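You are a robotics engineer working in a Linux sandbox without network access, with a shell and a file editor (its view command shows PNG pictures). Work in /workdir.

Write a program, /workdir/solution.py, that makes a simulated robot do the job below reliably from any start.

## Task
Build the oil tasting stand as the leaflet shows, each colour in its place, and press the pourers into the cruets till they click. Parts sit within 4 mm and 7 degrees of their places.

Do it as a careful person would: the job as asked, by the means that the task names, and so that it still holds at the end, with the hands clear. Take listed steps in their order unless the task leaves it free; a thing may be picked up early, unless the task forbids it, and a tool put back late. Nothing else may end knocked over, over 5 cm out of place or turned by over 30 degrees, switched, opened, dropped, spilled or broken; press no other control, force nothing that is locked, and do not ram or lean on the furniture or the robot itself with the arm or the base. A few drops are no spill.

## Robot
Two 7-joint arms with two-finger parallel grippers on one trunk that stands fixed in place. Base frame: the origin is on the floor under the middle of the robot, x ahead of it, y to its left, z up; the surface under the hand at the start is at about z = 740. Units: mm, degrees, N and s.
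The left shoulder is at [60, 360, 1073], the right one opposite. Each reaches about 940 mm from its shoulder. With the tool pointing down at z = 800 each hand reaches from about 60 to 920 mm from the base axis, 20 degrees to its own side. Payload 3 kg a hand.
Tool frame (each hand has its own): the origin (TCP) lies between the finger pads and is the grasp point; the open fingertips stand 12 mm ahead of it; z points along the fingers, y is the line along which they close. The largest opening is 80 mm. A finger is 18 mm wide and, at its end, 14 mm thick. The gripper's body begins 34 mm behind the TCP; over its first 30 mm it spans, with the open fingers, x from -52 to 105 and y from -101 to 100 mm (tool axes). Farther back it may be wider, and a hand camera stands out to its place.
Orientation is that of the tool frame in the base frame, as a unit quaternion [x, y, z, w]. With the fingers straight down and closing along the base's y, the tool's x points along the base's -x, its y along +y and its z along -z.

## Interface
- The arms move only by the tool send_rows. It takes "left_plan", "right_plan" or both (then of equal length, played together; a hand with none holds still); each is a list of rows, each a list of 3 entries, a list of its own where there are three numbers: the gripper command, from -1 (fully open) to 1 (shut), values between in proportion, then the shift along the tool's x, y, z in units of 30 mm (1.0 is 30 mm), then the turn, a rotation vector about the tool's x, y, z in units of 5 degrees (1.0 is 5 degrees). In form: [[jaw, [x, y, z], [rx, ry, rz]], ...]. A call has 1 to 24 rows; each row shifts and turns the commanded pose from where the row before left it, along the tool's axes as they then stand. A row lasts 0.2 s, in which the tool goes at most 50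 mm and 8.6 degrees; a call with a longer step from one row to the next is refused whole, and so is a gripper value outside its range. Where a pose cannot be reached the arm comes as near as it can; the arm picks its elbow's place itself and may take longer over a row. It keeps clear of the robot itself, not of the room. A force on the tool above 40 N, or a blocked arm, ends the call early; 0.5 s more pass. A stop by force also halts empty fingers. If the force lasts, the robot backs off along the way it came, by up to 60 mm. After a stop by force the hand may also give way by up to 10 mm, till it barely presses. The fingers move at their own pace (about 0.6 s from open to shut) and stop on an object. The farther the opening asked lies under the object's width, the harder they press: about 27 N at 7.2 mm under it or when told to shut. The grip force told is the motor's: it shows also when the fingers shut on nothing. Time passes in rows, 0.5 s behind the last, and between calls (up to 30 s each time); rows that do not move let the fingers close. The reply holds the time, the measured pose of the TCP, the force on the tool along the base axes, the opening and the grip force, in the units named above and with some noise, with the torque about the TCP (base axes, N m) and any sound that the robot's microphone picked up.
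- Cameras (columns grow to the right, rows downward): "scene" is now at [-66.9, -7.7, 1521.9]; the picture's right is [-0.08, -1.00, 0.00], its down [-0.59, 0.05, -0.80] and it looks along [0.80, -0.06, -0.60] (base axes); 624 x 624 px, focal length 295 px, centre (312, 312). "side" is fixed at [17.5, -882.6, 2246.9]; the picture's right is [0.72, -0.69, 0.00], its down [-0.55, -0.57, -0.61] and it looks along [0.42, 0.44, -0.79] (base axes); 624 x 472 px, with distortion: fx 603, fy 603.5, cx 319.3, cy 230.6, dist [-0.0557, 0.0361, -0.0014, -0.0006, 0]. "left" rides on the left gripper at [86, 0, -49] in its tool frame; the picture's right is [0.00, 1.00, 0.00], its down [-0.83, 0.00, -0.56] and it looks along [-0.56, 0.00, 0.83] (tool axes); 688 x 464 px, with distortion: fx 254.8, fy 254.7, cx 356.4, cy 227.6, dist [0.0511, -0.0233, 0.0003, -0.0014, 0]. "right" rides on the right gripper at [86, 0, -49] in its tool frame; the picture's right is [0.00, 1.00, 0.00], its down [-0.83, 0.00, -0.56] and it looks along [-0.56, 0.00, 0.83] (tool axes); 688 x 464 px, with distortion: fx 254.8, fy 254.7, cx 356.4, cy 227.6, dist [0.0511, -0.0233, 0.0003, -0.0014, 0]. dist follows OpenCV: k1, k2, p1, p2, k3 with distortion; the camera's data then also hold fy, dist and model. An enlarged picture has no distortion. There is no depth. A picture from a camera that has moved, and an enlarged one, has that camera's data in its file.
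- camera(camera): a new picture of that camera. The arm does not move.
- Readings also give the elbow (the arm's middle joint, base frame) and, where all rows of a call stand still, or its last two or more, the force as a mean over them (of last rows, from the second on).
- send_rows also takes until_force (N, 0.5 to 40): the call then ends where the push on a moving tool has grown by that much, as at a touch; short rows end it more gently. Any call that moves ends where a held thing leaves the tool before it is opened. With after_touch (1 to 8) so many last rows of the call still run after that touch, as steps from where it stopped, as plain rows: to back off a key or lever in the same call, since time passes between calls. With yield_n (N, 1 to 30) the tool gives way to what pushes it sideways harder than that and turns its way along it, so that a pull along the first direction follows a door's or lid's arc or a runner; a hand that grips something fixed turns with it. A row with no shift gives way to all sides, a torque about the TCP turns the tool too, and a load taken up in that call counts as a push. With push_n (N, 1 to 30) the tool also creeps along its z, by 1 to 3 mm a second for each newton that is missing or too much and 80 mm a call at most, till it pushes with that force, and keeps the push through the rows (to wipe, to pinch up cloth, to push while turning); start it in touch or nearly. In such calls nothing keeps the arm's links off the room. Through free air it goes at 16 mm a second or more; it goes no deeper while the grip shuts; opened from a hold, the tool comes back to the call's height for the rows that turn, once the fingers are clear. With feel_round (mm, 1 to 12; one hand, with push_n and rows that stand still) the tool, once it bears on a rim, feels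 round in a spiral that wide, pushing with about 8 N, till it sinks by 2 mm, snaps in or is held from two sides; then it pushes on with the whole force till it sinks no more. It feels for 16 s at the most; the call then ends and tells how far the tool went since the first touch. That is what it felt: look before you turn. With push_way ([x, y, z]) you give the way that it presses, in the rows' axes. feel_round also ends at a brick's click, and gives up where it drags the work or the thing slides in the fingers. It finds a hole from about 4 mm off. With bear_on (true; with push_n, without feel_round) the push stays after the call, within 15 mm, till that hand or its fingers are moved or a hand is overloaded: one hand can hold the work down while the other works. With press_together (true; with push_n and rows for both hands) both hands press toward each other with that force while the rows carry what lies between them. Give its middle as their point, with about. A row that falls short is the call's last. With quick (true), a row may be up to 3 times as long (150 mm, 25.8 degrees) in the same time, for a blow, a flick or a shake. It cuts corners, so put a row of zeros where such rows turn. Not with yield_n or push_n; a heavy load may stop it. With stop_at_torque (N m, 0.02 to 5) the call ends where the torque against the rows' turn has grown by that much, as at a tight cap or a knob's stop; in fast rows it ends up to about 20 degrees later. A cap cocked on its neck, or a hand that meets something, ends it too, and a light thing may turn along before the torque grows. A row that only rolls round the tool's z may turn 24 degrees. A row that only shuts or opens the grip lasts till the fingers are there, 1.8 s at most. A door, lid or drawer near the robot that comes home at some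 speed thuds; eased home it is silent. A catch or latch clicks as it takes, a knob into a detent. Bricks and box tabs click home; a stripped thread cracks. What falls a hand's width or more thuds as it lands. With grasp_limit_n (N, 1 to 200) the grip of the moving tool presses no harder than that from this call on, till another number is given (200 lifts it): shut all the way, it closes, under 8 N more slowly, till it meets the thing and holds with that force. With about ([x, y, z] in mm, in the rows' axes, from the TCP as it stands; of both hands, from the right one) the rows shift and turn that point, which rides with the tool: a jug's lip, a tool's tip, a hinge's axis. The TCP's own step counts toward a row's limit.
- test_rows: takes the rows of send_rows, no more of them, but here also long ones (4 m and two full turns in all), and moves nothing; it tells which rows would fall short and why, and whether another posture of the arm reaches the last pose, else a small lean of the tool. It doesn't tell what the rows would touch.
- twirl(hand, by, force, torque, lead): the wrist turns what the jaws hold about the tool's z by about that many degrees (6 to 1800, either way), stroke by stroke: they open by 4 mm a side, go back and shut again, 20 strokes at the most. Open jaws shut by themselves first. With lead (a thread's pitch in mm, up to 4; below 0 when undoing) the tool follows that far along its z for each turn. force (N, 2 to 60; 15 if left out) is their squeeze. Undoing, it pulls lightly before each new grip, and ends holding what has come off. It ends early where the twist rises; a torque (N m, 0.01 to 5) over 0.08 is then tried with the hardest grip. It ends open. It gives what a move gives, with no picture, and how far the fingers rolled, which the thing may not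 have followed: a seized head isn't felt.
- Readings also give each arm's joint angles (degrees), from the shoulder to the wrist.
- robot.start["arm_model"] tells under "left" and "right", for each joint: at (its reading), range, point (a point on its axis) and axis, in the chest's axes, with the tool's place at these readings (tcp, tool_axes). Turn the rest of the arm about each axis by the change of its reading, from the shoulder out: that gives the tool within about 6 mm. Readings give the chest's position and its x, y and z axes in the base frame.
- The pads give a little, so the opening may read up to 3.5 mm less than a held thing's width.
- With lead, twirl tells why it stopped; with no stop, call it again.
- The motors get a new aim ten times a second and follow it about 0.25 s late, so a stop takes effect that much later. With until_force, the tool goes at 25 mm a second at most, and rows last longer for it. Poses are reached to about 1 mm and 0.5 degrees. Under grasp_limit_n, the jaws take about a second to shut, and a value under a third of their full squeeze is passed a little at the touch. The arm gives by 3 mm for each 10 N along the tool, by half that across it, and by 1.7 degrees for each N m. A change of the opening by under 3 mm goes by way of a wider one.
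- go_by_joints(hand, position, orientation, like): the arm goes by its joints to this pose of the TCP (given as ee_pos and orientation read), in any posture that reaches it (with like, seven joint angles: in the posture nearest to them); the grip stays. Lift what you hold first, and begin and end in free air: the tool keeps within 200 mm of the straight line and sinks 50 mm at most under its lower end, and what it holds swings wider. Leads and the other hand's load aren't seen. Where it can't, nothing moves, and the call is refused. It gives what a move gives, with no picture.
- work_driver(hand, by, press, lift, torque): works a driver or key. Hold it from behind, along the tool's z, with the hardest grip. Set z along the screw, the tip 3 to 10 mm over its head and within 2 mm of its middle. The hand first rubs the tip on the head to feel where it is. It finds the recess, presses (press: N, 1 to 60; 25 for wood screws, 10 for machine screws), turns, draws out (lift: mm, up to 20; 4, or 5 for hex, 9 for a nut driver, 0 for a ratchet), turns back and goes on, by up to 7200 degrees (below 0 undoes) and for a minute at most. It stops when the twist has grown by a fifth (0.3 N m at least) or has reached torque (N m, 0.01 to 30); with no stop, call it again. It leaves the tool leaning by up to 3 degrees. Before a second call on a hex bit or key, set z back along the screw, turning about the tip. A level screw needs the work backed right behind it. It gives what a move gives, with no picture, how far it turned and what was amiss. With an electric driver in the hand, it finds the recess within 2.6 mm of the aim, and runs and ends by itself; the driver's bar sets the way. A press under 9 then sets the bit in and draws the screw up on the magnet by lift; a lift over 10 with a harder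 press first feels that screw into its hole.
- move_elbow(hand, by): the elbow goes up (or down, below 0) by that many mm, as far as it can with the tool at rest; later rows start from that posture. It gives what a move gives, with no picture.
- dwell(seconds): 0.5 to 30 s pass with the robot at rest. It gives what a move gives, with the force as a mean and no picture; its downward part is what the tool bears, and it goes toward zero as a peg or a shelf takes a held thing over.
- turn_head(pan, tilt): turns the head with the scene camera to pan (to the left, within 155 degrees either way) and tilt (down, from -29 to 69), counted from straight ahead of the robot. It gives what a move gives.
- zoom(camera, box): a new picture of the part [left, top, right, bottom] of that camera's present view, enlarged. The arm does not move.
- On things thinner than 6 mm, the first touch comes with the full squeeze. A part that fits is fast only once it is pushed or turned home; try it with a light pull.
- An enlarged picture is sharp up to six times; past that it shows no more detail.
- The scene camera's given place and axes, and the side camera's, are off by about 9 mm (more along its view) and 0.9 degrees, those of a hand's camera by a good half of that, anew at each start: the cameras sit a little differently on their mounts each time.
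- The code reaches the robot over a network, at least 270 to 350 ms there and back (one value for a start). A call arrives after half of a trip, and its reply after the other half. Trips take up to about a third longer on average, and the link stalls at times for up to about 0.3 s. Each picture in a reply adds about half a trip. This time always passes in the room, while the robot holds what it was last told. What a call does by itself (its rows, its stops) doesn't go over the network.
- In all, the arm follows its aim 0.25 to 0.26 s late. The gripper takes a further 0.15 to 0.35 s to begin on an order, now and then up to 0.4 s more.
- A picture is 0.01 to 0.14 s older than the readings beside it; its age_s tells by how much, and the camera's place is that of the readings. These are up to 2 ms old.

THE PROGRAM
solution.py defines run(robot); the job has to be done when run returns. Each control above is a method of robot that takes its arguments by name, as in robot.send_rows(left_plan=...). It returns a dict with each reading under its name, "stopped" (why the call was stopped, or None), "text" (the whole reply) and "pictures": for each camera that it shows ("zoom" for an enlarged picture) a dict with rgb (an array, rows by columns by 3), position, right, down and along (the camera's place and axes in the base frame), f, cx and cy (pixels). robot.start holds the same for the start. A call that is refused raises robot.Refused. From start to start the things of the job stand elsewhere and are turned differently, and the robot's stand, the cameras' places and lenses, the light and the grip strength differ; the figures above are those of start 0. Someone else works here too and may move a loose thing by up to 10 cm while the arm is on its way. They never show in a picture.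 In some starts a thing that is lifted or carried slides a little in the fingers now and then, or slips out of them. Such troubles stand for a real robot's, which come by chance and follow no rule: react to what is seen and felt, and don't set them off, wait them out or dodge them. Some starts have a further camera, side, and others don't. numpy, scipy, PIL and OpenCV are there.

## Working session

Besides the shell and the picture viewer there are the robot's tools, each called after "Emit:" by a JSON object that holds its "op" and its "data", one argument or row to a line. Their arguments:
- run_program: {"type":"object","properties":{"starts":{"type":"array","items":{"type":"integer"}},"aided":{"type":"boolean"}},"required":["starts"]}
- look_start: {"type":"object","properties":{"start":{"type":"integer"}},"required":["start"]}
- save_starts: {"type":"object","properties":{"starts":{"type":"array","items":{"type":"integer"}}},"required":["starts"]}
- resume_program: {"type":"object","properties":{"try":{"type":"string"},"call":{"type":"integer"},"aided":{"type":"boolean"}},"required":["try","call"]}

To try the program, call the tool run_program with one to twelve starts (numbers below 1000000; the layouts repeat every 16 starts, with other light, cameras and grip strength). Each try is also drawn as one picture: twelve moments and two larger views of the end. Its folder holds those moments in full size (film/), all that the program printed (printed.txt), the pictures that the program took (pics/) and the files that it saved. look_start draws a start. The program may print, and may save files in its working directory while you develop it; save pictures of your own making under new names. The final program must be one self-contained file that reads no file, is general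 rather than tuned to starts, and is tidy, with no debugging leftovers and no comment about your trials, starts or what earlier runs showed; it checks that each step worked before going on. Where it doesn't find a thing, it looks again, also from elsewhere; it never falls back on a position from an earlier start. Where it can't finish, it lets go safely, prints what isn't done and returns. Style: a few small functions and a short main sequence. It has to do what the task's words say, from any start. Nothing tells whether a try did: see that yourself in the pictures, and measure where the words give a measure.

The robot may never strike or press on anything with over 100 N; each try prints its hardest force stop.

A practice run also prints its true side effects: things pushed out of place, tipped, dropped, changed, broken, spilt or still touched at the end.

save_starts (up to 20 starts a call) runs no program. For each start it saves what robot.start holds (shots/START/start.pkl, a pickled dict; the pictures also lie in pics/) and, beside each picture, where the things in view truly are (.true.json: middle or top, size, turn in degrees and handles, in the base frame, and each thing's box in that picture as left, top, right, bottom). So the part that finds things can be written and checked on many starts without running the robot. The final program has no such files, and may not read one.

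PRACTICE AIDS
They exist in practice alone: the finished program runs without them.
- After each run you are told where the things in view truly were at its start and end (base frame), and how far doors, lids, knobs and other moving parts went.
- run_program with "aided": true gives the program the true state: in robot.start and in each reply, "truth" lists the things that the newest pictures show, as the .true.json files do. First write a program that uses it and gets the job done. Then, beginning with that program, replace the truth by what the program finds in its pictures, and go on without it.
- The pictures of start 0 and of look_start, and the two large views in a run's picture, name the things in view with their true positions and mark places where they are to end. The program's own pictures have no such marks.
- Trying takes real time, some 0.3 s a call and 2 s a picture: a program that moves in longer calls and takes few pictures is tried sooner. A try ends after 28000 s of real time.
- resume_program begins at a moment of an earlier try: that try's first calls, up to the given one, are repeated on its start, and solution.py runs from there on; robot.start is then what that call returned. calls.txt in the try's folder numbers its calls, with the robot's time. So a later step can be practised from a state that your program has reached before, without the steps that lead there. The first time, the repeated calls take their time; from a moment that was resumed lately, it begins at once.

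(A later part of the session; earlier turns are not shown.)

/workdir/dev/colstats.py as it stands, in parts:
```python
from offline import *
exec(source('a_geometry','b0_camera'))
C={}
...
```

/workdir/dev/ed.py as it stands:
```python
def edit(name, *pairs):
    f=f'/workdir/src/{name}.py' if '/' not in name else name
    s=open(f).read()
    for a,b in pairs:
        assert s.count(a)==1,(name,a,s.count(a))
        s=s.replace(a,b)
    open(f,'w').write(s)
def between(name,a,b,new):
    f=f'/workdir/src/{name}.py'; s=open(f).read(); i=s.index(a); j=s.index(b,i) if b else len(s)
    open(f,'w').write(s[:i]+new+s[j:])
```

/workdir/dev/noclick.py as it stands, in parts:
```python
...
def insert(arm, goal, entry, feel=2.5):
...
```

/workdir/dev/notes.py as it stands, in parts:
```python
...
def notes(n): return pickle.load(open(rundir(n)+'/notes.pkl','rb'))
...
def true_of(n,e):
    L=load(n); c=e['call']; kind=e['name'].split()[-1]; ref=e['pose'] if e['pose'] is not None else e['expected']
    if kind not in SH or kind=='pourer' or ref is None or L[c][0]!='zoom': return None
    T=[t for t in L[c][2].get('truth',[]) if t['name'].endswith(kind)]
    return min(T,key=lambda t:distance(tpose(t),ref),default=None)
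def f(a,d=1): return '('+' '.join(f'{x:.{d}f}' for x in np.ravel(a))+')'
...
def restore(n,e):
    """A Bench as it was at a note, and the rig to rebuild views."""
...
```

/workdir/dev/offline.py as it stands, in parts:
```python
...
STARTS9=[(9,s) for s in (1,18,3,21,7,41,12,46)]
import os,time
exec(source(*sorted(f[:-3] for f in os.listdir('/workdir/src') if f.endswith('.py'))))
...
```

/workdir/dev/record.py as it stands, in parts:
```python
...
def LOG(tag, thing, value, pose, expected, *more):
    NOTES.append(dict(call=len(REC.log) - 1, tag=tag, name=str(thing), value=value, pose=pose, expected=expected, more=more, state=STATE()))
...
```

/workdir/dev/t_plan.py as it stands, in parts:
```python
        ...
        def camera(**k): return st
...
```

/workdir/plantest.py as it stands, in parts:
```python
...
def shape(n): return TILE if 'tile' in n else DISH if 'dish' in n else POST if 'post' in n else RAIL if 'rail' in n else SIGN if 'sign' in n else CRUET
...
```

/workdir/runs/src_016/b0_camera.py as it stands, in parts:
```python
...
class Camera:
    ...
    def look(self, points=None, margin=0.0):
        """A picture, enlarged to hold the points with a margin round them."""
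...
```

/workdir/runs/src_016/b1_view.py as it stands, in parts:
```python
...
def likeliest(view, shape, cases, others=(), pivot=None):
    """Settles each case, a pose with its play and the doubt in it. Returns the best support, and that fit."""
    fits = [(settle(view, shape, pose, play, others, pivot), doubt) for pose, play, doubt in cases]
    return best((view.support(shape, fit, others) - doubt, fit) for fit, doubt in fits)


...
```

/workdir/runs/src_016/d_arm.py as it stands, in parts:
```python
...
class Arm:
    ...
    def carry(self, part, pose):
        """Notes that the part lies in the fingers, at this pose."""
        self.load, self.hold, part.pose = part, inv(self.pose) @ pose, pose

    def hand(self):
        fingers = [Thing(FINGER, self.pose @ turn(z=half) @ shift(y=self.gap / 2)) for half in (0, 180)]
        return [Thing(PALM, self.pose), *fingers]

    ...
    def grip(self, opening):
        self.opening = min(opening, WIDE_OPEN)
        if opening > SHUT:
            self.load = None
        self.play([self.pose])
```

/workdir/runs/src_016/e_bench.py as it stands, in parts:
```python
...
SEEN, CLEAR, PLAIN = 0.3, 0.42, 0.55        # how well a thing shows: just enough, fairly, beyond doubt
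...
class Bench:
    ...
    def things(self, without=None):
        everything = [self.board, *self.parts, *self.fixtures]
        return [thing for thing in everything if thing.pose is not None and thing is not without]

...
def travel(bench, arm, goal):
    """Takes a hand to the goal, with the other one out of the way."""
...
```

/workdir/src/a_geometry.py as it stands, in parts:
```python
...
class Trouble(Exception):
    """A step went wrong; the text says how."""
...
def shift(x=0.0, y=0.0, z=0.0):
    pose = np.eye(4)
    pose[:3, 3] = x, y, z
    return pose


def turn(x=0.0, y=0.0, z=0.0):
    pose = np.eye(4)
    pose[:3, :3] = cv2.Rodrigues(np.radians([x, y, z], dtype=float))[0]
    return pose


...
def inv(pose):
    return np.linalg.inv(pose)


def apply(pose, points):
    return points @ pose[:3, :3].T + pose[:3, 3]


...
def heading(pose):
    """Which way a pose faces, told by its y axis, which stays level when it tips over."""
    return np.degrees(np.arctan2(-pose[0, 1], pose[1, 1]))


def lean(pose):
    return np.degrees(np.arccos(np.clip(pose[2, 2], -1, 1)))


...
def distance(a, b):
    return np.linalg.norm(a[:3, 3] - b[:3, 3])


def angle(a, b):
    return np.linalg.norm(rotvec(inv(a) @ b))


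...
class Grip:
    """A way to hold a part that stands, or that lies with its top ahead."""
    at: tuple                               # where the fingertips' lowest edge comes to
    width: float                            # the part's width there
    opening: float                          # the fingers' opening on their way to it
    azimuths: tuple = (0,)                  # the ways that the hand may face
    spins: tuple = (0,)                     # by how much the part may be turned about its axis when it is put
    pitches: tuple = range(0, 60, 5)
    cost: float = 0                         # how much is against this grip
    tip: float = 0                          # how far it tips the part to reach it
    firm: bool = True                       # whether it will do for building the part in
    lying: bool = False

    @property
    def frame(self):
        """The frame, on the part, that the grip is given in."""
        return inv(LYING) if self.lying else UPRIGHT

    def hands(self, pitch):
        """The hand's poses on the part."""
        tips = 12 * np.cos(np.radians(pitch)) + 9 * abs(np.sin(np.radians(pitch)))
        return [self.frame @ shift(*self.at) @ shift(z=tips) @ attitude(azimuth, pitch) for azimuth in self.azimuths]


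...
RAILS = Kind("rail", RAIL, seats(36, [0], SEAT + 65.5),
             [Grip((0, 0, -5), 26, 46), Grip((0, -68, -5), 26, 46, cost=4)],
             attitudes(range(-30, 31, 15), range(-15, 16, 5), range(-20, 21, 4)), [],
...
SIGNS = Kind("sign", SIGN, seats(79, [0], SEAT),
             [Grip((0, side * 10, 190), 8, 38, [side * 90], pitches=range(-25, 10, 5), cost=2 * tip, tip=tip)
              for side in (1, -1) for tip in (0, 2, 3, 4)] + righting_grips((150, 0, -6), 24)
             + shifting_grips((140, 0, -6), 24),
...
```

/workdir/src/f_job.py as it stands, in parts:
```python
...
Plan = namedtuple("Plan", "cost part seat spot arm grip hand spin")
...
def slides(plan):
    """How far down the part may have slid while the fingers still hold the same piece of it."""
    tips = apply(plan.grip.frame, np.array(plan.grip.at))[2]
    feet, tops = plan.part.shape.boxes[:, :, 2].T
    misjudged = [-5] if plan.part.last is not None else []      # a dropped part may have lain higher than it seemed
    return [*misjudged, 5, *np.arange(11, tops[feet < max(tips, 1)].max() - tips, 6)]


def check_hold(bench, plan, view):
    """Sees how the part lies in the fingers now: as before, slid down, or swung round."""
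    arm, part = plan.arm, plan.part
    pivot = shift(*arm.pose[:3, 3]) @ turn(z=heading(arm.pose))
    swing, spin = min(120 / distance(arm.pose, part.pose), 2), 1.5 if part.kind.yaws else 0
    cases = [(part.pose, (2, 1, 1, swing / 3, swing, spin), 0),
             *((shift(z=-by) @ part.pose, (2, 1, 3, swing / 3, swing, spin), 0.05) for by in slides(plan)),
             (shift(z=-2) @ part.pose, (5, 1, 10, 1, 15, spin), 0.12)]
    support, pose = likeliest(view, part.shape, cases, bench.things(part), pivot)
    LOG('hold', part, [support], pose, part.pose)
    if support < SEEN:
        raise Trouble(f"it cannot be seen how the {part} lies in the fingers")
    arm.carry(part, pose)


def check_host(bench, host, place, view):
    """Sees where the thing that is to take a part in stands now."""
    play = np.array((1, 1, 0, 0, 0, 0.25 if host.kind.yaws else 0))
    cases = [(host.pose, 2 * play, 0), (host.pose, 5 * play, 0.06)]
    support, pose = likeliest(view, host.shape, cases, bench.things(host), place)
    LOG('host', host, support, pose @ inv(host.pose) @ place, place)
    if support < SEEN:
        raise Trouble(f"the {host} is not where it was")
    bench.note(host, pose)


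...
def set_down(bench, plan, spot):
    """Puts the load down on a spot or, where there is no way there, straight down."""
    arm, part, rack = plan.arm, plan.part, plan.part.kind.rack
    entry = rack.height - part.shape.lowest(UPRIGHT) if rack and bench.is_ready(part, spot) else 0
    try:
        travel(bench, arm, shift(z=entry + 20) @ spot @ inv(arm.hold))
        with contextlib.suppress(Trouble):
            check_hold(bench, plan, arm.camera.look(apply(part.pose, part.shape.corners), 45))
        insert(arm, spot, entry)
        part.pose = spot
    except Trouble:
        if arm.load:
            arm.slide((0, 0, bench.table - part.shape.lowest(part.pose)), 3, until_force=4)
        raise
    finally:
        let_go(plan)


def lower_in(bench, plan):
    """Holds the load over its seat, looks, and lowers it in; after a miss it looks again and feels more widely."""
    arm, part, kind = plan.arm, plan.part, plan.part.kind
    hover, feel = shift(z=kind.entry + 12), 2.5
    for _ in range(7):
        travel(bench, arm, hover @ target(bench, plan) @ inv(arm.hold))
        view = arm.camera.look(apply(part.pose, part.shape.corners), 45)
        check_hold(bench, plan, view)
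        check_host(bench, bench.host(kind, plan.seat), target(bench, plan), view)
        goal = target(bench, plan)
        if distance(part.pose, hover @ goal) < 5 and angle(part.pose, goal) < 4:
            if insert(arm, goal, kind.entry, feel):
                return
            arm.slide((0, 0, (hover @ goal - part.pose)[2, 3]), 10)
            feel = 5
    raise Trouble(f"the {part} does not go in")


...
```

View /workdir/runs/017_start503/film.png

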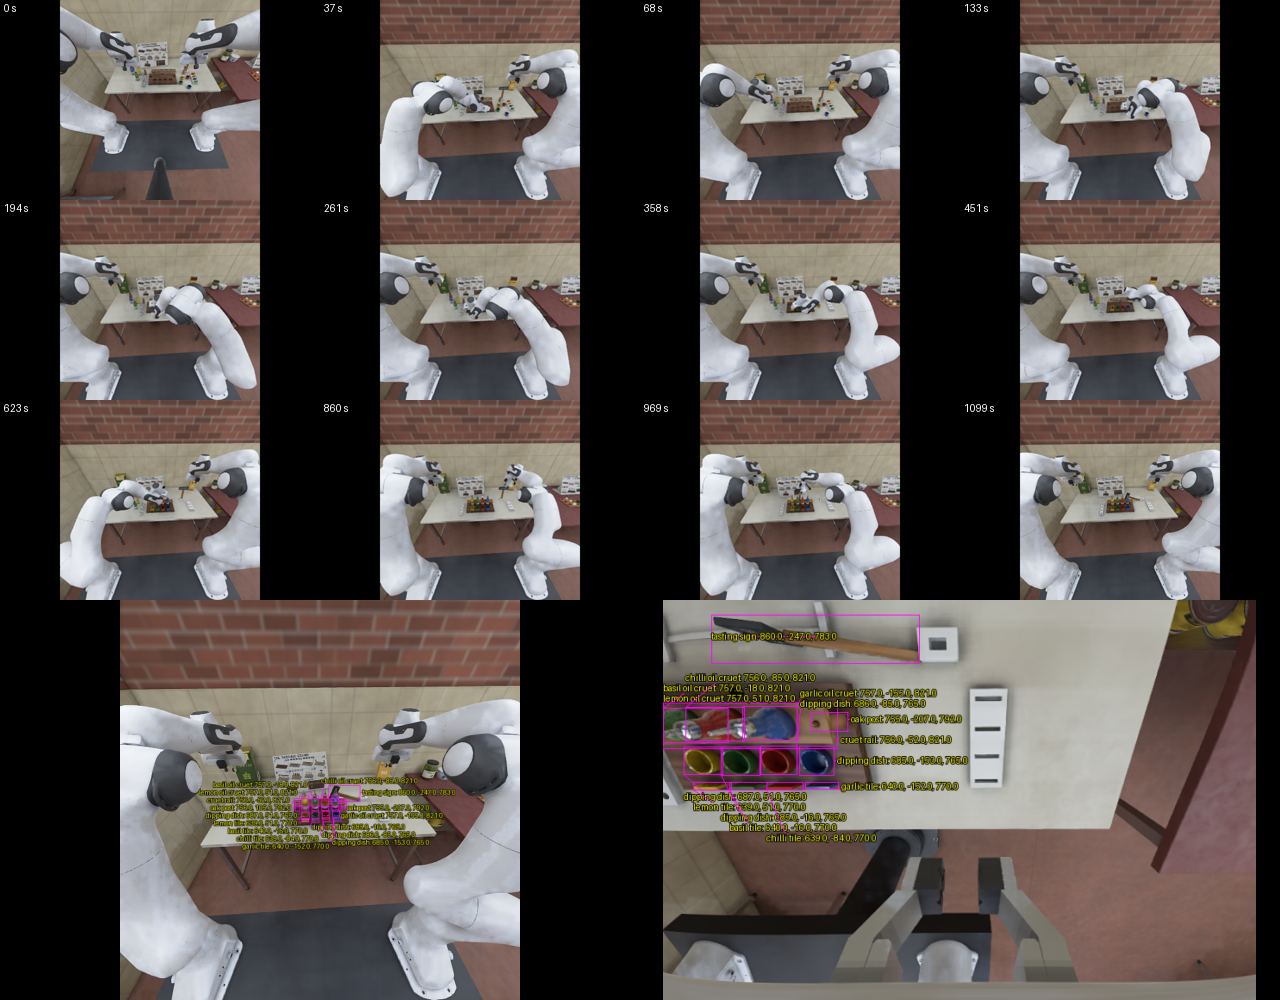

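```bash
cd /workdir; rm -f v/a.png; export OMP_NUM_THREADS=1 OPENBLAS_NUM_THREADS=1; python3 dev/notes.py "
n=(17,503)
sheet([overlay(n,c,'host') for c in (445,447,465,490)],2,1.0)
L=load(n)
for c in (437,445,447,456,465,474,482,490):
    print(c,[{k:t[k] for k in ('centre','yaw','tilt','foot_top_z')} for t in L[c][2]['truth'] if 'sign' in t['name']])
    e=note_at(n,c,'hold' if c>437 else 'pre'); print('   est',apply(e['pose'],SIGN.middle).round(1),six(e['pose']))
calls(n,438,456); calls(n,495,504)
"
```

```text
437 [{'centre': [865.0, -385.0, 855.0], 'yaw': -90.0, 'tilt': 0, 'foot_top_z': [745.0, 966.0]}]
   est [ 864.  -385.9  856.3] [ 864.01 -385.87  745.79    0.      0.     -0.55]
445 [{'centre': [798.0, -49.0, 887.0], 'yaw': -90.0, 'tilt': 0, 'foot_top_z': [776.0, 998.0]}]
   est [797.4 -48.9 881.3] [796.96 -50.58 770.84  -0.9    0.23  -0.01]
447 [{'centre': [798.0, -52.0, 893.0], 'yaw': -90.0, 'tilt': 1, 'foot_top_z': [781.0, 1005.0]}]
   est [797.1 -52.1 887.7] [796.54 -53.67 777.21  -0.79   0.31  -0.05]
456 [{'centre': [799.0, -51.0, 893.0], 'yaw': -90.0, 'tilt': 2, 'foot_top_z': [780.0, 1006.0]}]
   est [798.8 -52.  887.6] [798.73 -52.84 777.06  -0.43   0.06  -0.11]
465 [{'centre': [798.0, -49.0, 892.0], 'yaw': -90.0, 'tilt': 3, 'foot_top_z': [779.0, 1006.0]}]
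   est [797.5 -51.7 886.6] [796.81 -52.65 776.13  -0.5    0.34  -0.14]
474 [{'centre': [800.0, -47.0, 894.0], 'yaw': -90.0, 'tilt': 4, 'foot_top_z': [779.0, 1008.0]}]
   est [800.1 -50.6 887.1] [800.5  -51.02 776.59  -0.21  -0.2   -0.18]
482 [{'centre': [798.0, -47.0, 894.0], 'yaw': -90.0, 'tilt': 4, 'foot_top_z': [779.0, 1009.0]}]
   est [797.4 -51.2 887. ] [797.4  -51.35 776.54  -0.07   0.01   0.12]
490 [{'centre': [798.0, -47.0, 894.0], 'yaw': -90.0, 'tilt': 4, 'foot_top_z': [779.0, 1009.0]}]
   est [798.  -49.3 888.3] [797.17 -47.56 777.86   0.89   0.42  -0.37]
438 send_ {} r n=3 [854.0, -395.9, 991.0] F[0.15, 0.04, 0.11] g37.3  
439 send_ {'until_force': 6} r n=10 [853.7, -396.3, 950.6] F[-0.2, 0.3, 0.8] g37.3  
440 send_ {} r n=1 [853.9, -396.3, 950.8] F[0.39, -0.21, 0.16] g7.6  
441 send_ {} r n=6 [853.0, -396.5, 999.0] F[-0.6, 0.1, -1.2] g7.6  
442 send_ {} r n=24 [798.6, -64.2, 983.3] F[0.2, -0.1, -1.1] g7.6  
443 send_ {} r n=2 [798.6, -64.1, 983.3] F[-0.2, 0.07, -0.93] g7.6  
444 send_ {} r n=3 [797.8, -60.8, 982.2] F[0.12, 0.18, -0.42] g7.6  
445 zoom {'camera': 'right', 'box': [0, 0, 688, 464]} 
446 send_ {} r n=3 [797.7, -64.7, 988.0] F[-0.31, 0.02, -0.6] g7.6  
447 zoom {'camera': 'right', 'box': [0, 0, 688, 464]} 
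448 send_ {} r n=3 [797.8, -65.2, 981.8] F[0.05, -0.19, -1.01] g7.6  
449 send_ {} r n=2 [797.8, -64.8, 980.6] F[-0.9, -0.7, -0.9] g7.6  
450 send_ {} r n=2 [797.7, -65.9, 978.5] F[-0.2, -0.7, 0.3] g7.6  
451 send_ {'until_force': 5} r n=13 [797.9, -65.3, 969.0] F[-0.5, -0.2, 0.2] g7.6 stopped in row 8 (right hand): the force on the tool changed by as muc 
452 send_ {'push_n': 7, 'feel_round': 2.5} r n=3 [799.0, -63.0, 968.8] F[-0.38, -0.67, 6.26] g7.6  [[0.8, 2.5, -0.2]]
453 send_ {'push_n': 7, 'yield_n': 1} r n=8 [798.4, -63.9, 968.6] F[-0.65, -1.23, 6.15] g7.6  
454 send_ {} r n=3 [797.8, -62.8, 982.7] F[-0.1, 0.0, -1.2] g7.6  
455 send_ {} r n=3 [798.8, -65.0, 987.3] F[0.08, 0.16, -0.59] g7.6  
456 zoom {'camera': 'right', 'box': [0, 0, 688, 464]} 
495 send_ {'push_n': 7, 'yield_n': 1} r n=8 [798.0, -65.5, 967.3] F[-0.42, -0.64, 5.27] g7.6  
496 send_ {} r n=3 [797.8, -65.3, 980.5] F[0.3, 0.0, 0.2] g7.6  
497 send_ {} r n=24 [848.3, -380.2, 1014.9] F[1.3, 0.4, 0.2] g7.6  
498 send_ {} r n=1 [848.3, -380.7, 1015.1] F[-0.19, 0.18, -0.75] g7.6  
499 send_ {} r n=4 [848.3, -381.7, 1013.8] F[0.3, 0.2, -1.2] g7.6  
500 send_ {} r n=4 [849.1, -384.8, 1011.7] F[0.1, -0.4, -0.2] g7.6  
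501 send_ {'until_force': 4} r n=22 [850.0, -384.0, 972.3] F[-0.3, 0.0, 0.4] g7.6 stopped in row 16 (right hand): the force on the tool changed by as mu 
502 send_ {} r n=1 [850.0, -384.0, 972.3] F[0.1, -0.02, 0.28] g15.5  
503 send_ {} r n=6 [847.4, -382.6, 1021.5] F[0.0, -0.4, -0.1] g15.5  
504 zoom {'camera': 'right', 'box': [0, 0, 688, 464]} 
```

View /workdir/v/a.png

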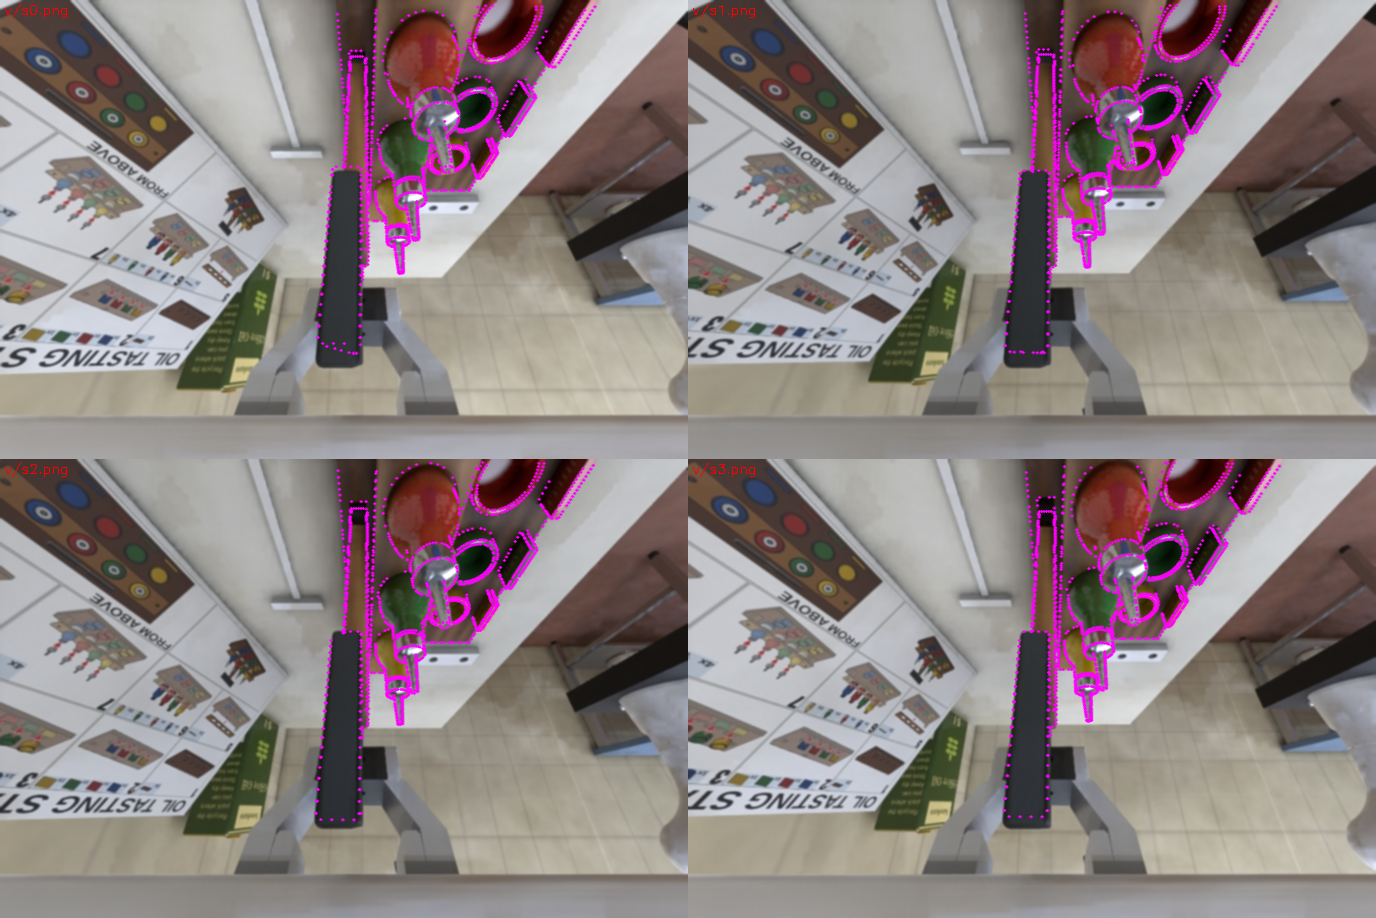

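```bash
cd /workdir; cat > solution.py <<'EOF'
import pickle
def run(robot):
    out=[]
    for box in ([262,240,386,364],[272,250,376,354]):
        r=robot.zoom(camera='scene',box=box); out.append(r)
    pickle.dump(out,open('log.pkl','wb'))
EOF
sed -n 440,450p runs/017_start503/calls.txt
```

```text
440 869.7 s send_rows
441 871.8 s send_rows
442 878.8 s send_rows
443 880.0 s send_rows
444 881.5 s send_rows
445 881.8 s zoom
446 884.0 s send_rows
447 884.3 s zoom
448 886.4 s send_rows
449 887.7 s send_rows
450 889.0 s send_rows
```

Emit:
{"op": "resume_program", "data": {
  "try": "runs/017_start503",
  "call": 444,
  "aided": true
}}

```text
start 503: the program ran to its end; ended at 883 s after 2 calls; force stops 0; side effects: os sign is still touched; picture: runs/018_start503/film.png
truly, at the start (base frame, mm): oak post middle [829.0, 180.0, 782.0], turned -66.0 degrees; oak post middle [826.0, -346.0, 782.0], turned -126.0 degrees; cruet rail middle [884.0, -73.0, 757.0], turned -90.0 degrees; lemon oil cruet middle [830.0, 262.0, 797.0], turned -78.0 degrees; dipping dish middle [723.0, -306.0, 755.0], turned -90.0 degrees; lemon tile middle [740.0, -465.0, 765.0], turned -90.0 degrees; basil oil cruet middle [725.0, 276.0, 797.0], turned -128.0 degrees; dipping dish middle [642.0, -279.0, 755.0], turned -83.0 degrees; basil tile middle [640.0, -465.0, 765.0], turned -90.0 degrees; chilli oil cruet middle [916.0, 376.0, 797.0], turned -92.0 degrees; dipping dish middle [737.0, -386.0, 755.0], turned -111.0 degrees; chilli tile middle [790.0, -465.0, 765.0], turned -90.0 degrees; garlic oil cruet middle [844.0, 360.0, 797.0], turned -69.0 degrees; dipping dish middle [566.0, -369.0, 755.0], turned -92.0 degrees; garlic tile middle [690.0,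 -465.0, 765.0], turned -90.0 degrees; tasting sign middle [865.0, -385.0, 855.0], turned -90.0 degrees
truly, at the end (base frame, mm): oak post middle [756.0, 105.0, 792.0], turned -90.0 degrees; oak post middle [755.0, -208.0, 792.0], turned -90.0 degrees; cruet rail middle [756.0, -52.0, 821.0], turned -90.0 degrees; lemon oil cruet middle [757.0, 51.0, 821.0], turned -93.0 degrees; dipping dish middle [687.0, 50.0, 765.0], turned -54.0 degrees; lemon tile middle [639.0, 51.0, 770.0], turned -90.0 degrees; basil oil cruet middle [757.0, -18.0, 821.0], turned -143.0 degrees; dipping dish middle [685.0, -16.0, 765.0], turned -8.0 degrees; basil tile middle [640.0, -16.0, 770.0], turned -90.0 degrees; chilli oil cruet middle [756.0, -85.0, 821.0], turned -141.0 degrees; dipping dish middle [686.0, -85.0, 765.0], turned -36.0 degrees; chilli tile middle [639.0, -84.0, 770.0], turned -90.0 degrees; garlic oil cruet middle [757.0, -155.0, 821.0], turned -112.0 degrees; dipping dish middle [685.0, -153.0, 765.0], turned -64.0 degrees; garlic tile middle [639.0, -152.0, 770.0], turned -90.0 degrees; tasting sign middle [798.0, -49.0, 887.0], turned -90.0 degrees
```

```bash
cd /workdir; rm -f v/a.png; export OMP_NUM_THREADS=1 OPENBLAS_NUM_THREADS=1; python3 dev/notes.py "
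n=(17,503); e=note_at(n,445,'hold'); b=restore(n,e)
R=pickle.load(open('runs/018_start503/log.pkl','rb'))
sign=b.parts[-1]; ims=[]
for r in R:
    v=View(r['pictures']['zoom'],b.head)
    print([{k:t[k] for k in ('centre','yaw','tilt','foot_top_z')} for t in r['truth'] if 'sign' in t['name']])
    others=b.things(sign)+b.arms[1].hand()
    pivot=shift(*b.arms[1].pose[:3,3])
    cases=[(shift(z=-by)@e['expected'],(0,2,3,2,0,0),0) for by in (0,5,11)]
    for c in cases:
        p=settle(v,SIGN,c[0],c[1],others,pivot); print(six(p),v.support(SIGN,p,others))
    q,p=likeliest(v,SIGN,cases,others,pivot)
    ims.append(draw(v,[(SIGN,p)],others=others))
print(six(e['expected']))
sheet(ims,2,1.0)
"
```

```text
[{'centre': [798.0, -49.0, 887.0], 'yaw': -90.0, 'tilt': 0, 'foot_top_z': [776.0, 998.0]}]
[797.56 -48.08 775.23   0.41   0.06   0.1 ] 0.6779760043958756
[797.56 -48.07 775.21   0.41   0.06   0.1 ] 0.6779987094478384
[797.56 -47.97 764.48   0.41   0.06   0.1 ] 0.5193344164419004
[{'centre': [798.0, -49.0, 887.0], 'yaw': -90.0, 'tilt': 0, 'foot_top_z': [776.0, 998.0]}]
[797.56 -48.09 775.09   0.4    0.06   0.1 ] 0.6298475012081738
[797.56 -48.09 775.07   0.4    0.06   0.1 ] 0.6304752481062951
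[797.56 -47.96 764.     0.43   0.06   0.1 ] 0.47113343339090125
[797.56 -50.6  776.93  -0.09   0.06   0.1 ]
```

View /workdir/v/a.png

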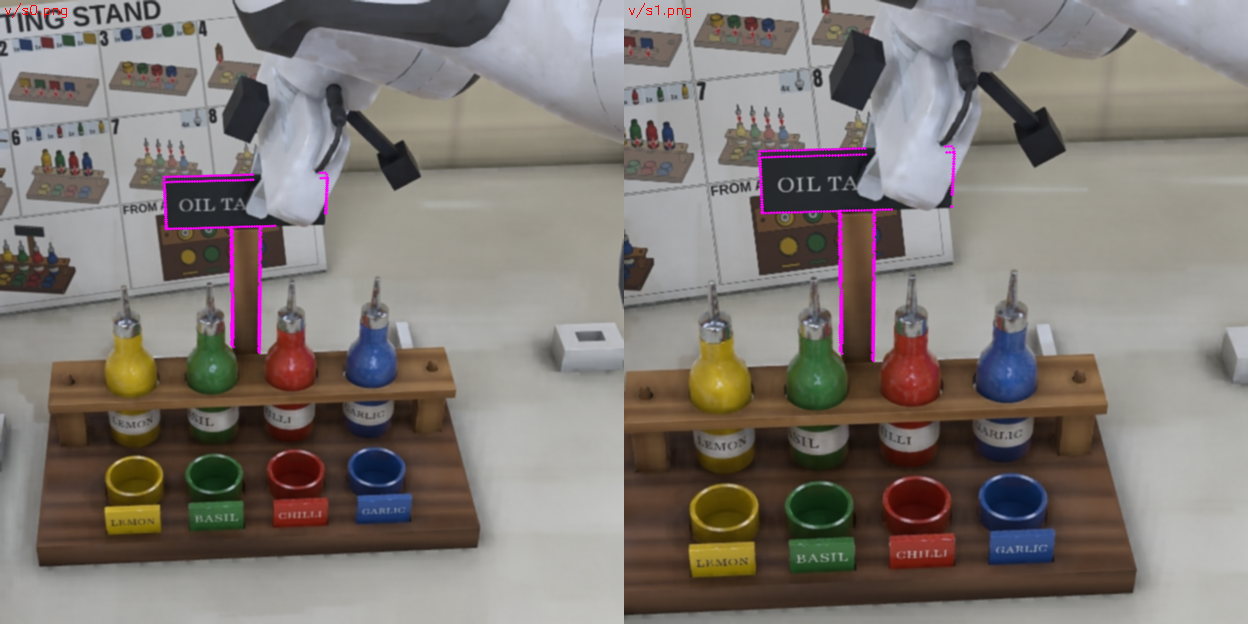

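```bash
cd /workdir/dev && cat > /tmp/e1.py <<'EOF'
from ed import *
edit('a_geometry',
 ("[Grip((0, 0, -5), 26, 46), Grip((0, -68, -5), 26, 46, cost=4)]", "[Grip((-1.5, 0, -5), 24, 46), Grip((-1.5, -68, -5), 24, 46, cost=4)]"),
 ("    lying: bool = False\n", "    lying: bool = False\n    edge_on: bool = False                   # whether the hand's camera then sees the part edge on\n"),
 ("""[Grip((0, side * 10, 190), 8, 38, [side * 90], pitches=range(-25, 10, 5), cost=2 * tip, tip=tip)
""", """[Grip((0, side * 10, 190), 8, 38, [side * 90], (0,), range(-25, 10, 5), 2 * tip, tip, edge_on=True)
"""))
between('f_job', 'def check_hold(', 'def check_host(', '''def check_hold(bench, plan):
    """Sees how the part lies in the fingers now: as before, slid down, or swung round. Returns the hand's view."""
    arm, part = plan.arm, plan.part
    corners, others = apply(part.pose, part.shape.corners), bench.things(part)
    pivot = shift(*arm.pose[:3, 3]) @ turn(z=heading(arm.pose))
    swing, spin = min(120 / distance(arm.pose, part.pose), 2), 1.5 if part.kind.yaws else 0
    cases = [(part.pose, (2, 1, 1, swing / 3, swing, spin), 0),
             *((shift(z=-by) @ part.pose, (2, 1, 3, swing / 3, swing, spin), 0.05) for by in slides(plan)),
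             *((pivot @ shift(z=-2) @ turn(y=by) @ inv(pivot) @ part.pose, (5, 1, 8, 1, 10, spin), 0.12)
               for by in (-16, 0, 16))]
    if plan.grip.edge_on:
        support, pose = likeliest(bench.head.look(corners, 40), part.shape, cases, others + arm.hand(), pivot)
        LOG('head', part, support, pose, part.pose)
        cases = [(pose, (0, 1.5, 0, swing / 2, 0, spin), 0)] if support > SEEN else cases
    view = arm.camera.look(corners, 45)
    support, pose = likeliest(view, part.shape, cases, others, pivot)
    LOG('hold', part, [support], pose, part.pose)
    if support < SEEN:
        raise Trouble(f"it cannot be seen how the {part} lies in the fingers")
    arm.carry(part, pose)
    return view


''')
edit('f_job',
 ("""    try:
        travel(bench, arm, shift(z=entry + 20) @ spot @ inv(arm.hold))
        with contextlib.suppress(Trouble):
            check_hold(bench, plan, arm.camera.look(apply(part.pose, part.shape.corners), 45))
        insert(arm, spot, entry)
""", """    goal = spot @ turn(y=-plan.grip.tip)
    try:
        travel(bench, arm, shift(z=entry + 20) @ goal @ inv(arm.hold))
        with contextlib.suppress(Trouble):
            check_hold(bench, plan)
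        insert(arm, goal, entry)
"""),
 ("""        view = arm.camera.look(apply(part.pose, part.shape.corners), 45)
        check_hold(bench, plan, view)
""", """        view = check_hold(bench, plan)
"""))
EOF
PYTHONPATH=. python3 /tmp/e1.py; cd /workdir; cat dev/t_hold.py | head -40; cat dev/t_slips.py
```

```text
from notes import *
# in-hand estimate against the truth, less the error of the host estimate (so: the aiming error)
R={}
for s in map(int,sys.argv[2:]):
    n=(int(sys.argv[1]),s); N=notes(n)
    for e in N:
        if e['tag']=='hold' and true_of(n,e):
            t=true_of(n,e); k=e['name'].split()[-1]; c=np.array(t['centre']); h={'tile':20,'dish':15,'post':42.5,'rail':5,'cruet':57.5,'sign':110}[k]
            fit,pred=(apply(p,np.array([0,0,h]))-c for p in(e['pose'],e['expected']))
            R.setdefault(k,[]).append((fit,pred))
            if abs(fit[2])>1.9 or abs(pred[2])>1.9 or t['tilt']>1 or np.abs(fit[:2]).max()>2.6: print(s,e['call'],e['name'],f(e['value'],2),'fit',f(fit),'pred',f(pred),'tilt',t['tilt'],f'{lean(e["pose"]):.0f}','wide',e['more'][0])
for k,v in R.items(): v=np.array(v); print(k,len(v),'fit med',np.median(v[:,0],0).round(1),'sd',v[:,0].std(0).round(1),'pred med',np.median(v[:,1],0).round(1),v[:,1].std(0).round(1))
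from notes import *
for d in sorted(glob.glob('runs/0*_start*')):
    n=(int(d[5:8]),int(d.split('start')[1]))
    if not os.path.exists(d+'/log.pkl') or n[0]<int(sys.argv[1]): continue
    L=load(n)
    for i,l in enumerate(L):
        if 'left the tool' in (l[2].get('stopped') or ''):
            s=[k[:-5] for k in l[1] if k.endswith('_plan')][0]; j=i
            while not (s+'_finger_gap' in L[j][2] and L[j][2][s+'_finger_gap']>L[[k for k in range(i) if s+'_finger_gap' in L[k][2]][-1]][2][s+'_finger_gap']+5): j-=1
            print(n,i,l[2]['stopped'][:22],l[2].get('heard'))
            for k in range(j+1,i+1):
                if s+'_ee_pos' in L[k][2]: r=L[k][2]; print('    ',k,r['time_s'],len(L[k][1].get(s+'_plan',[])),r[s+'_ee_pos'],r[s+'_finger_gap'],r[s+'_gripper_force'])
```

```bash
cd /workdir; cat > dev/t_hold2.py <<'EOF'
"""Replays the hold checks of a run with the present code."""
from notes import *
import types
for s in map(int,sys.argv[2:]):
    n=(int(sys.argv[1]),s); N=notes(n); t0=time.time(); cnt=0
    for e in N:
        if e['tag']=='plan': gi=e['more'][1]
        if e['tag']!='hold' or 'sign' in e['name']: continue
        b=restore(n,e); arm=next(a for a in b.arms if a.load); part=arm.load; arm.carry(part,e['expected'])
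        v=b.rig.view(e['call']); arm.camera.look=lambda *a: v
        plan=Plan(0,part,0,None,arm,part.kind.grips[gi],None,0)
        try: check_hold(b,plan)
        except Trouble as x: print(s,e['call'],e['name'],'unseen',e['value']); continue
        cnt+=1; t=true_of(n,e); mid=part.shape.middle
        d=apply(part.pose,mid)-apply(e['pose'],mid)
        vt=apply(part.pose,mid)-t['centre'] if t else np.zeros(3)
        if np.linalg.norm(d)>1 or angle(part.pose,e['pose'])>1.5 or abs(vt[2])>2.6:
            print(s,e['call'],e['name'],f(e['value'],2),'new-old',f(d),f'{angle(part.pose,e["pose"]):.1f}','new-expected',f((part.pose-e['expected'])[:3,3]),'new-true',f(vt),t and t['tilt'],f'{lean(part.pose):.0f}',flush=True)
    print(s,cnt,'checks',round(time.time()-t0),'s',flush=True)
EOF
export OMP_NUM_THREADS=1 OPENBLAS_NUM_THREADS=1
(python3 dev/t_hold2.py 16 400 401 402 403 404 405 406 407 > /tmp/h1.txt 2>&1 &); python3 dev/t_hold2.py 16 408 409 410 411 > /tmp/h2.txt 2>&1; python3 dev/t_hold2.py 17 500 501 502 503 >> /tmp/h2.txt 2>&1; sleep 25; cat /tmp/h1.txt /tmp/h2.txt
```

```text
Traceback (most recent call last):
  File "/workdir/dev/t_hold2.py", line 12, in <module>
    try: check_hold(b,plan)
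         ~~~~~~~~~~^^^^^^^^
  File "<string>", line 1337, in check_hold
NameError: name 'LOG' is not defined
Traceback (most recent call last):
  File "/workdir/dev/t_hold2.py", line 12, in <module>
    try: check_hold(b,plan)
         ~~~~~~~~~~^^^^^^^^
  File "<string>", line 1337, in check_hold
NameError: name 'LOG' is not defined
Traceback (most recent call last):
  File "/workdir/dev/t_hold2.py", line 12, in <module>
    try: check_hold(b,plan)
         ~~~~~~~~~~^^^^^^^^
  File "<string>", line 1337, in check_hold
NameError: name 'LOG' is not defined
```

```bash
cd /workdir; sed -i 's/^import os,time$/import os,time\ndef LOG(*a): pass/' dev/offline.py
export OMP_NUM_THREADS=1 OPENBLAS_NUM_THREADS=1
(python3 dev/t_hold2.py 16 400 401 402 403 404 405 406 407 > /tmp/h1.txt 2>&1 &); python3 dev/t_hold2.py 16 408 409 410 411 > /tmp/h2.txt 2>&1; python3 dev/t_hold2.py 17 500 501 502 503 >> /tmp/h2.txt 2>&1; sleep 15; cat /tmp/h1.txt /tmp/h2.txt
```

```text
400 20 checks 9 s
401 20 checks 9 s
402 20 checks 9 s
403 19 checks 8 s
404 19 checks 9 s
405 20 checks 9 s
406 20 checks 10 s
407 201 oak post (0.43) new-old (-0.0 0.1 -2.0) 2.7 new-expected (-2.1 -0.9 -20.4) new-true (-3.2 0.3 2.8) 1 1
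407 205 oak post (0.66) new-old (-0.0 0.0 -0.0) 0.0 new-expected (-0.0 0.2 -0.7) new-true (-2.4 0.3 -2.8) 1 1
407 22 checks 11 s
408 259 oak post (0.62) new-old (-0.0 0.0 -0.0) 0.0 new-expected (0.3 -0.0 -3.6) new-true (0.2 -0.4 -4.5) 1 0
408 436 steel pourer (0.47) new-old (2.3 0.4 10.4) 10.5 new-expected (2.8 -0.6 5.8) new-true (0.0 0.0 0.0) None 8
408 438 steel pourer (0.41) new-old (0.3 0.5 13.6) 8.8 new-expected (4.1 0.7 7.3) new-true (0.0 0.0 0.0) None 10
408 26 checks 11 s
409 20 checks 9 s
410 19 checks 8 s
411 253 oak rail (0.54) new-old (-0.2 -1.4 -6.5) 7.0 new-expected (1.0 -0.3 -6.8) new-true (-0.4 0.3 0.4) 2 5
411 20 checks 9 s
500 183 oak post (0.59) new-old (-0.0 0.0 -0.0) 0.0 new-expected (0.4 -0.4 -2.5) new-true (-0.5 0.1 -3.0) 0 0
500 201 oak post (0.66) new-old (0.0 0.0 0.0) 0.0 new-expected (-0.1 -0.2 -3.3) new-true (-0.9 0.3 -3.6) 0 0
500 20 checks 9 s
501 21 checks 10 s
502 20 checks 10 s
503 213 oak post (0.40) new-old (-0.0 -0.0 -0.0) 0.0 new-expected (0.2 -0.5 -0.1) new-true (-0.4 -0.6 2.8) 2 0
503 21 checks 10 s
```

```bash
cd /workdir; rm -f v/a.png; export OMP_NUM_THREADS=1 OPENBLAS_NUM_THREADS=1; python3 dev/notes.py "
n=(16,408)
tell(n,420,460,tags=('plan','pre','down','hold','lowered','felt','pressed','after','trouble'))
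cs=[e['call'] for e in notes(n) if e['tag']=='hold' and 420<e['call']<460]
sheet([overlay(n,c,'hold') for c in cs[:4]],2,.9)
"
```

```text
423 lowered steel pourer  d(0.2 -0.7 0.5) r(0.1 0.1 -0.0) 
426 after steel pourer (0.74) d(-0.3 0.2 0.0) r(0.0 0.0 0.0) snap
427 plan steel pourer (4.45)(777 189 758) left 0 [-14. -54. -28.] 45
430 pre steel pourer (0.52) d(1.0 1.2 0.0) r(0.0 0.0 0.0) 
432 down steel pourer  d(-0.9 1.9 0.2) r(0.1 0.3 0.4) 
436 hold steel pourer (0.47) d(-2.3 -0.9 -4.7) r(0.2 2.4 -0.0) 
438 hold steel pourer (0.41) d(1.4 0.2 -6.5) r(0.3 -1.1 -0.0) 
440 hold steel pourer (0.46) d(-0.1 0.6 -0.4) r(0.4 -0.0 0.0) 
444 lowered steel pourer  d(0.1 0.3 1.4) r(-0.1 0.0 0.1) 
445 pressed steel pourer (10.00) d(-0.1 -0.2 0.6) r(-0.1 -0.4 0.1) 
446 pressed steel pourer (18.00) d(-1.7 -1.4 -8.0) r(-0.3 -0.6 -0.2) 
449 after steel pourer (0.56) d(-0.9 -1.9 0.0) r(0.0 0.0 0.0) 
451 trouble None  the steel pourer has not clicked
```

View /workdir/v/a.png

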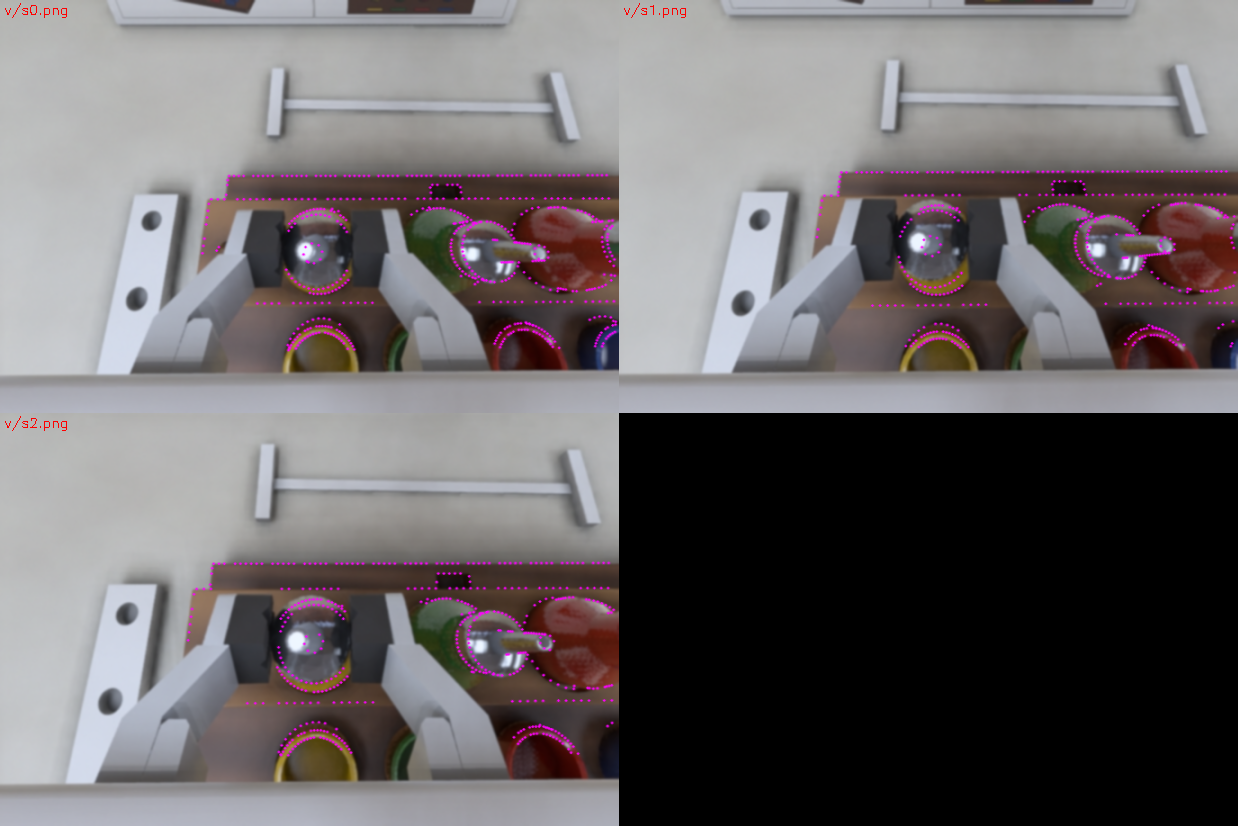

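```bash
cd /workdir; export OMP_NUM_THREADS=1 OPENBLAS_NUM_THREADS=1; python3 dev/notes.py "
import collections
P=collections.defaultdict(list)
for n in [(16,s) for s in range(400,412)]+[(17,s) for s in range(500,504)]:
    for e in notes(n):
        if e['tag']=='plan': c=e['value']
        if e['tag']=='down': p=round((180-lean(e['pose']))/5)*5
        if e['tag']=='hold': P[e['name'].split()[-1],p].append(e['value'][0])
for k in sorted(P): print(k,len(P[k]),np.round([min(P[k]),np.median(P[k])],2))
n=(16,408); e=note_at(n,427,'plan'); b=restore(n,e); b.rooms={}; b.step=POURERS
part=b.loose(POURERS)[0]; seat=b.free_seats(POURERS)[0]
best_={}
for p in plans(b,part,holds(b,part,part.pose,True),seat):
    k=round(180-lean(p.hand)); best_[k]=min(best_.get(k,99),round(p.cost,1))
print(best_)
"
```

```text
('cruet', 25) 34 [0.49 0.56]
('cruet', 30) 6 [0.49 0.6 ]
('cruet', 35) 16 [0.54 0.57]
('cruet', 40) 2 [0.61 0.66]
('cruet', 45) 3 [0.59 0.61]
('cruet', 50) 3 [0.61 0.64]
('dish', 0) 1 [0.71 0.71]
('dish', 5) 1 [0.76 0.76]
('dish', 10) 2 [0.79 0.8 ]
('dish', 15) 9 [0.82 0.83]
('dish', 20) 24 [0.83 0.85]
('dish', 25) 27 [0.8  0.83]
('dish', 50) 1 [0.9 0.9]
('dish', 55) 1 [0.89 0.89]
('post', 5) 2 [0.63 0.65]
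('post', 15) 3 [0.62 0.65]
('post', 20) 5 [0.43 0.64]
('post', 25) 6 [0.62 0.65]
('post', 30) 7 [0.58 0.64]
('post', 35) 1 [0.7 0.7]
('post', 40) 2 [0.64 0.69]
('post', 45) 3 [0.6  0.65]
('post', 50) 1 [0.66 0.66]
('post', 55) 12 [0.4  0.59]
('pourer', 5) 2 [0.61 0.62]
('pourer', 10) 1 [0.67 0.67]
('pourer', 20) 1 [0.54 0.54]
('pourer', 25) 25 [0.5  0.68]
('pourer', 35) 24 [0.46 0.64]
('pourer', 50) 2 [0.62 0.63]
('pourer', 55) 13 [0.41 0.65]
('rail', 25) 8 [0.61 0.75]
('rail', 30) 9 [0.61 0.73]
('rail', 35) 2 [0.75 0.77]
('rail', 40) 1 [0.54 0.54]
('sign', 10) 2 [0.59 0.63]
('sign', 15) 1 [0.61 0.61]
('sign', 20) 3 [0.59 0.64]
('sign', 25) 24 [0.44 0.62]
('tile', 15) 1 [0.85 0.85]
('tile', 25) 31 [0.8  0.83]
('tile', 30) 33 [0.75 0.83]
('tile', 35) 1 [0.84 0.84]
('tile', 45) 1 [0.83 0.83]
{0: np.float64(5.3), 5: np.float64(4.5), 10: np.float64(5.6), 15: np.float64(8.5), 20: np.float64(13.3), 25: np.float64(13.8), 30: np.float64(14.0), 35: np.float64(13.9), 40: np.float64(14.3), 45: np.float64(7.8), 50: np.float64(5.4), 55: np.float64(4.4)}
```

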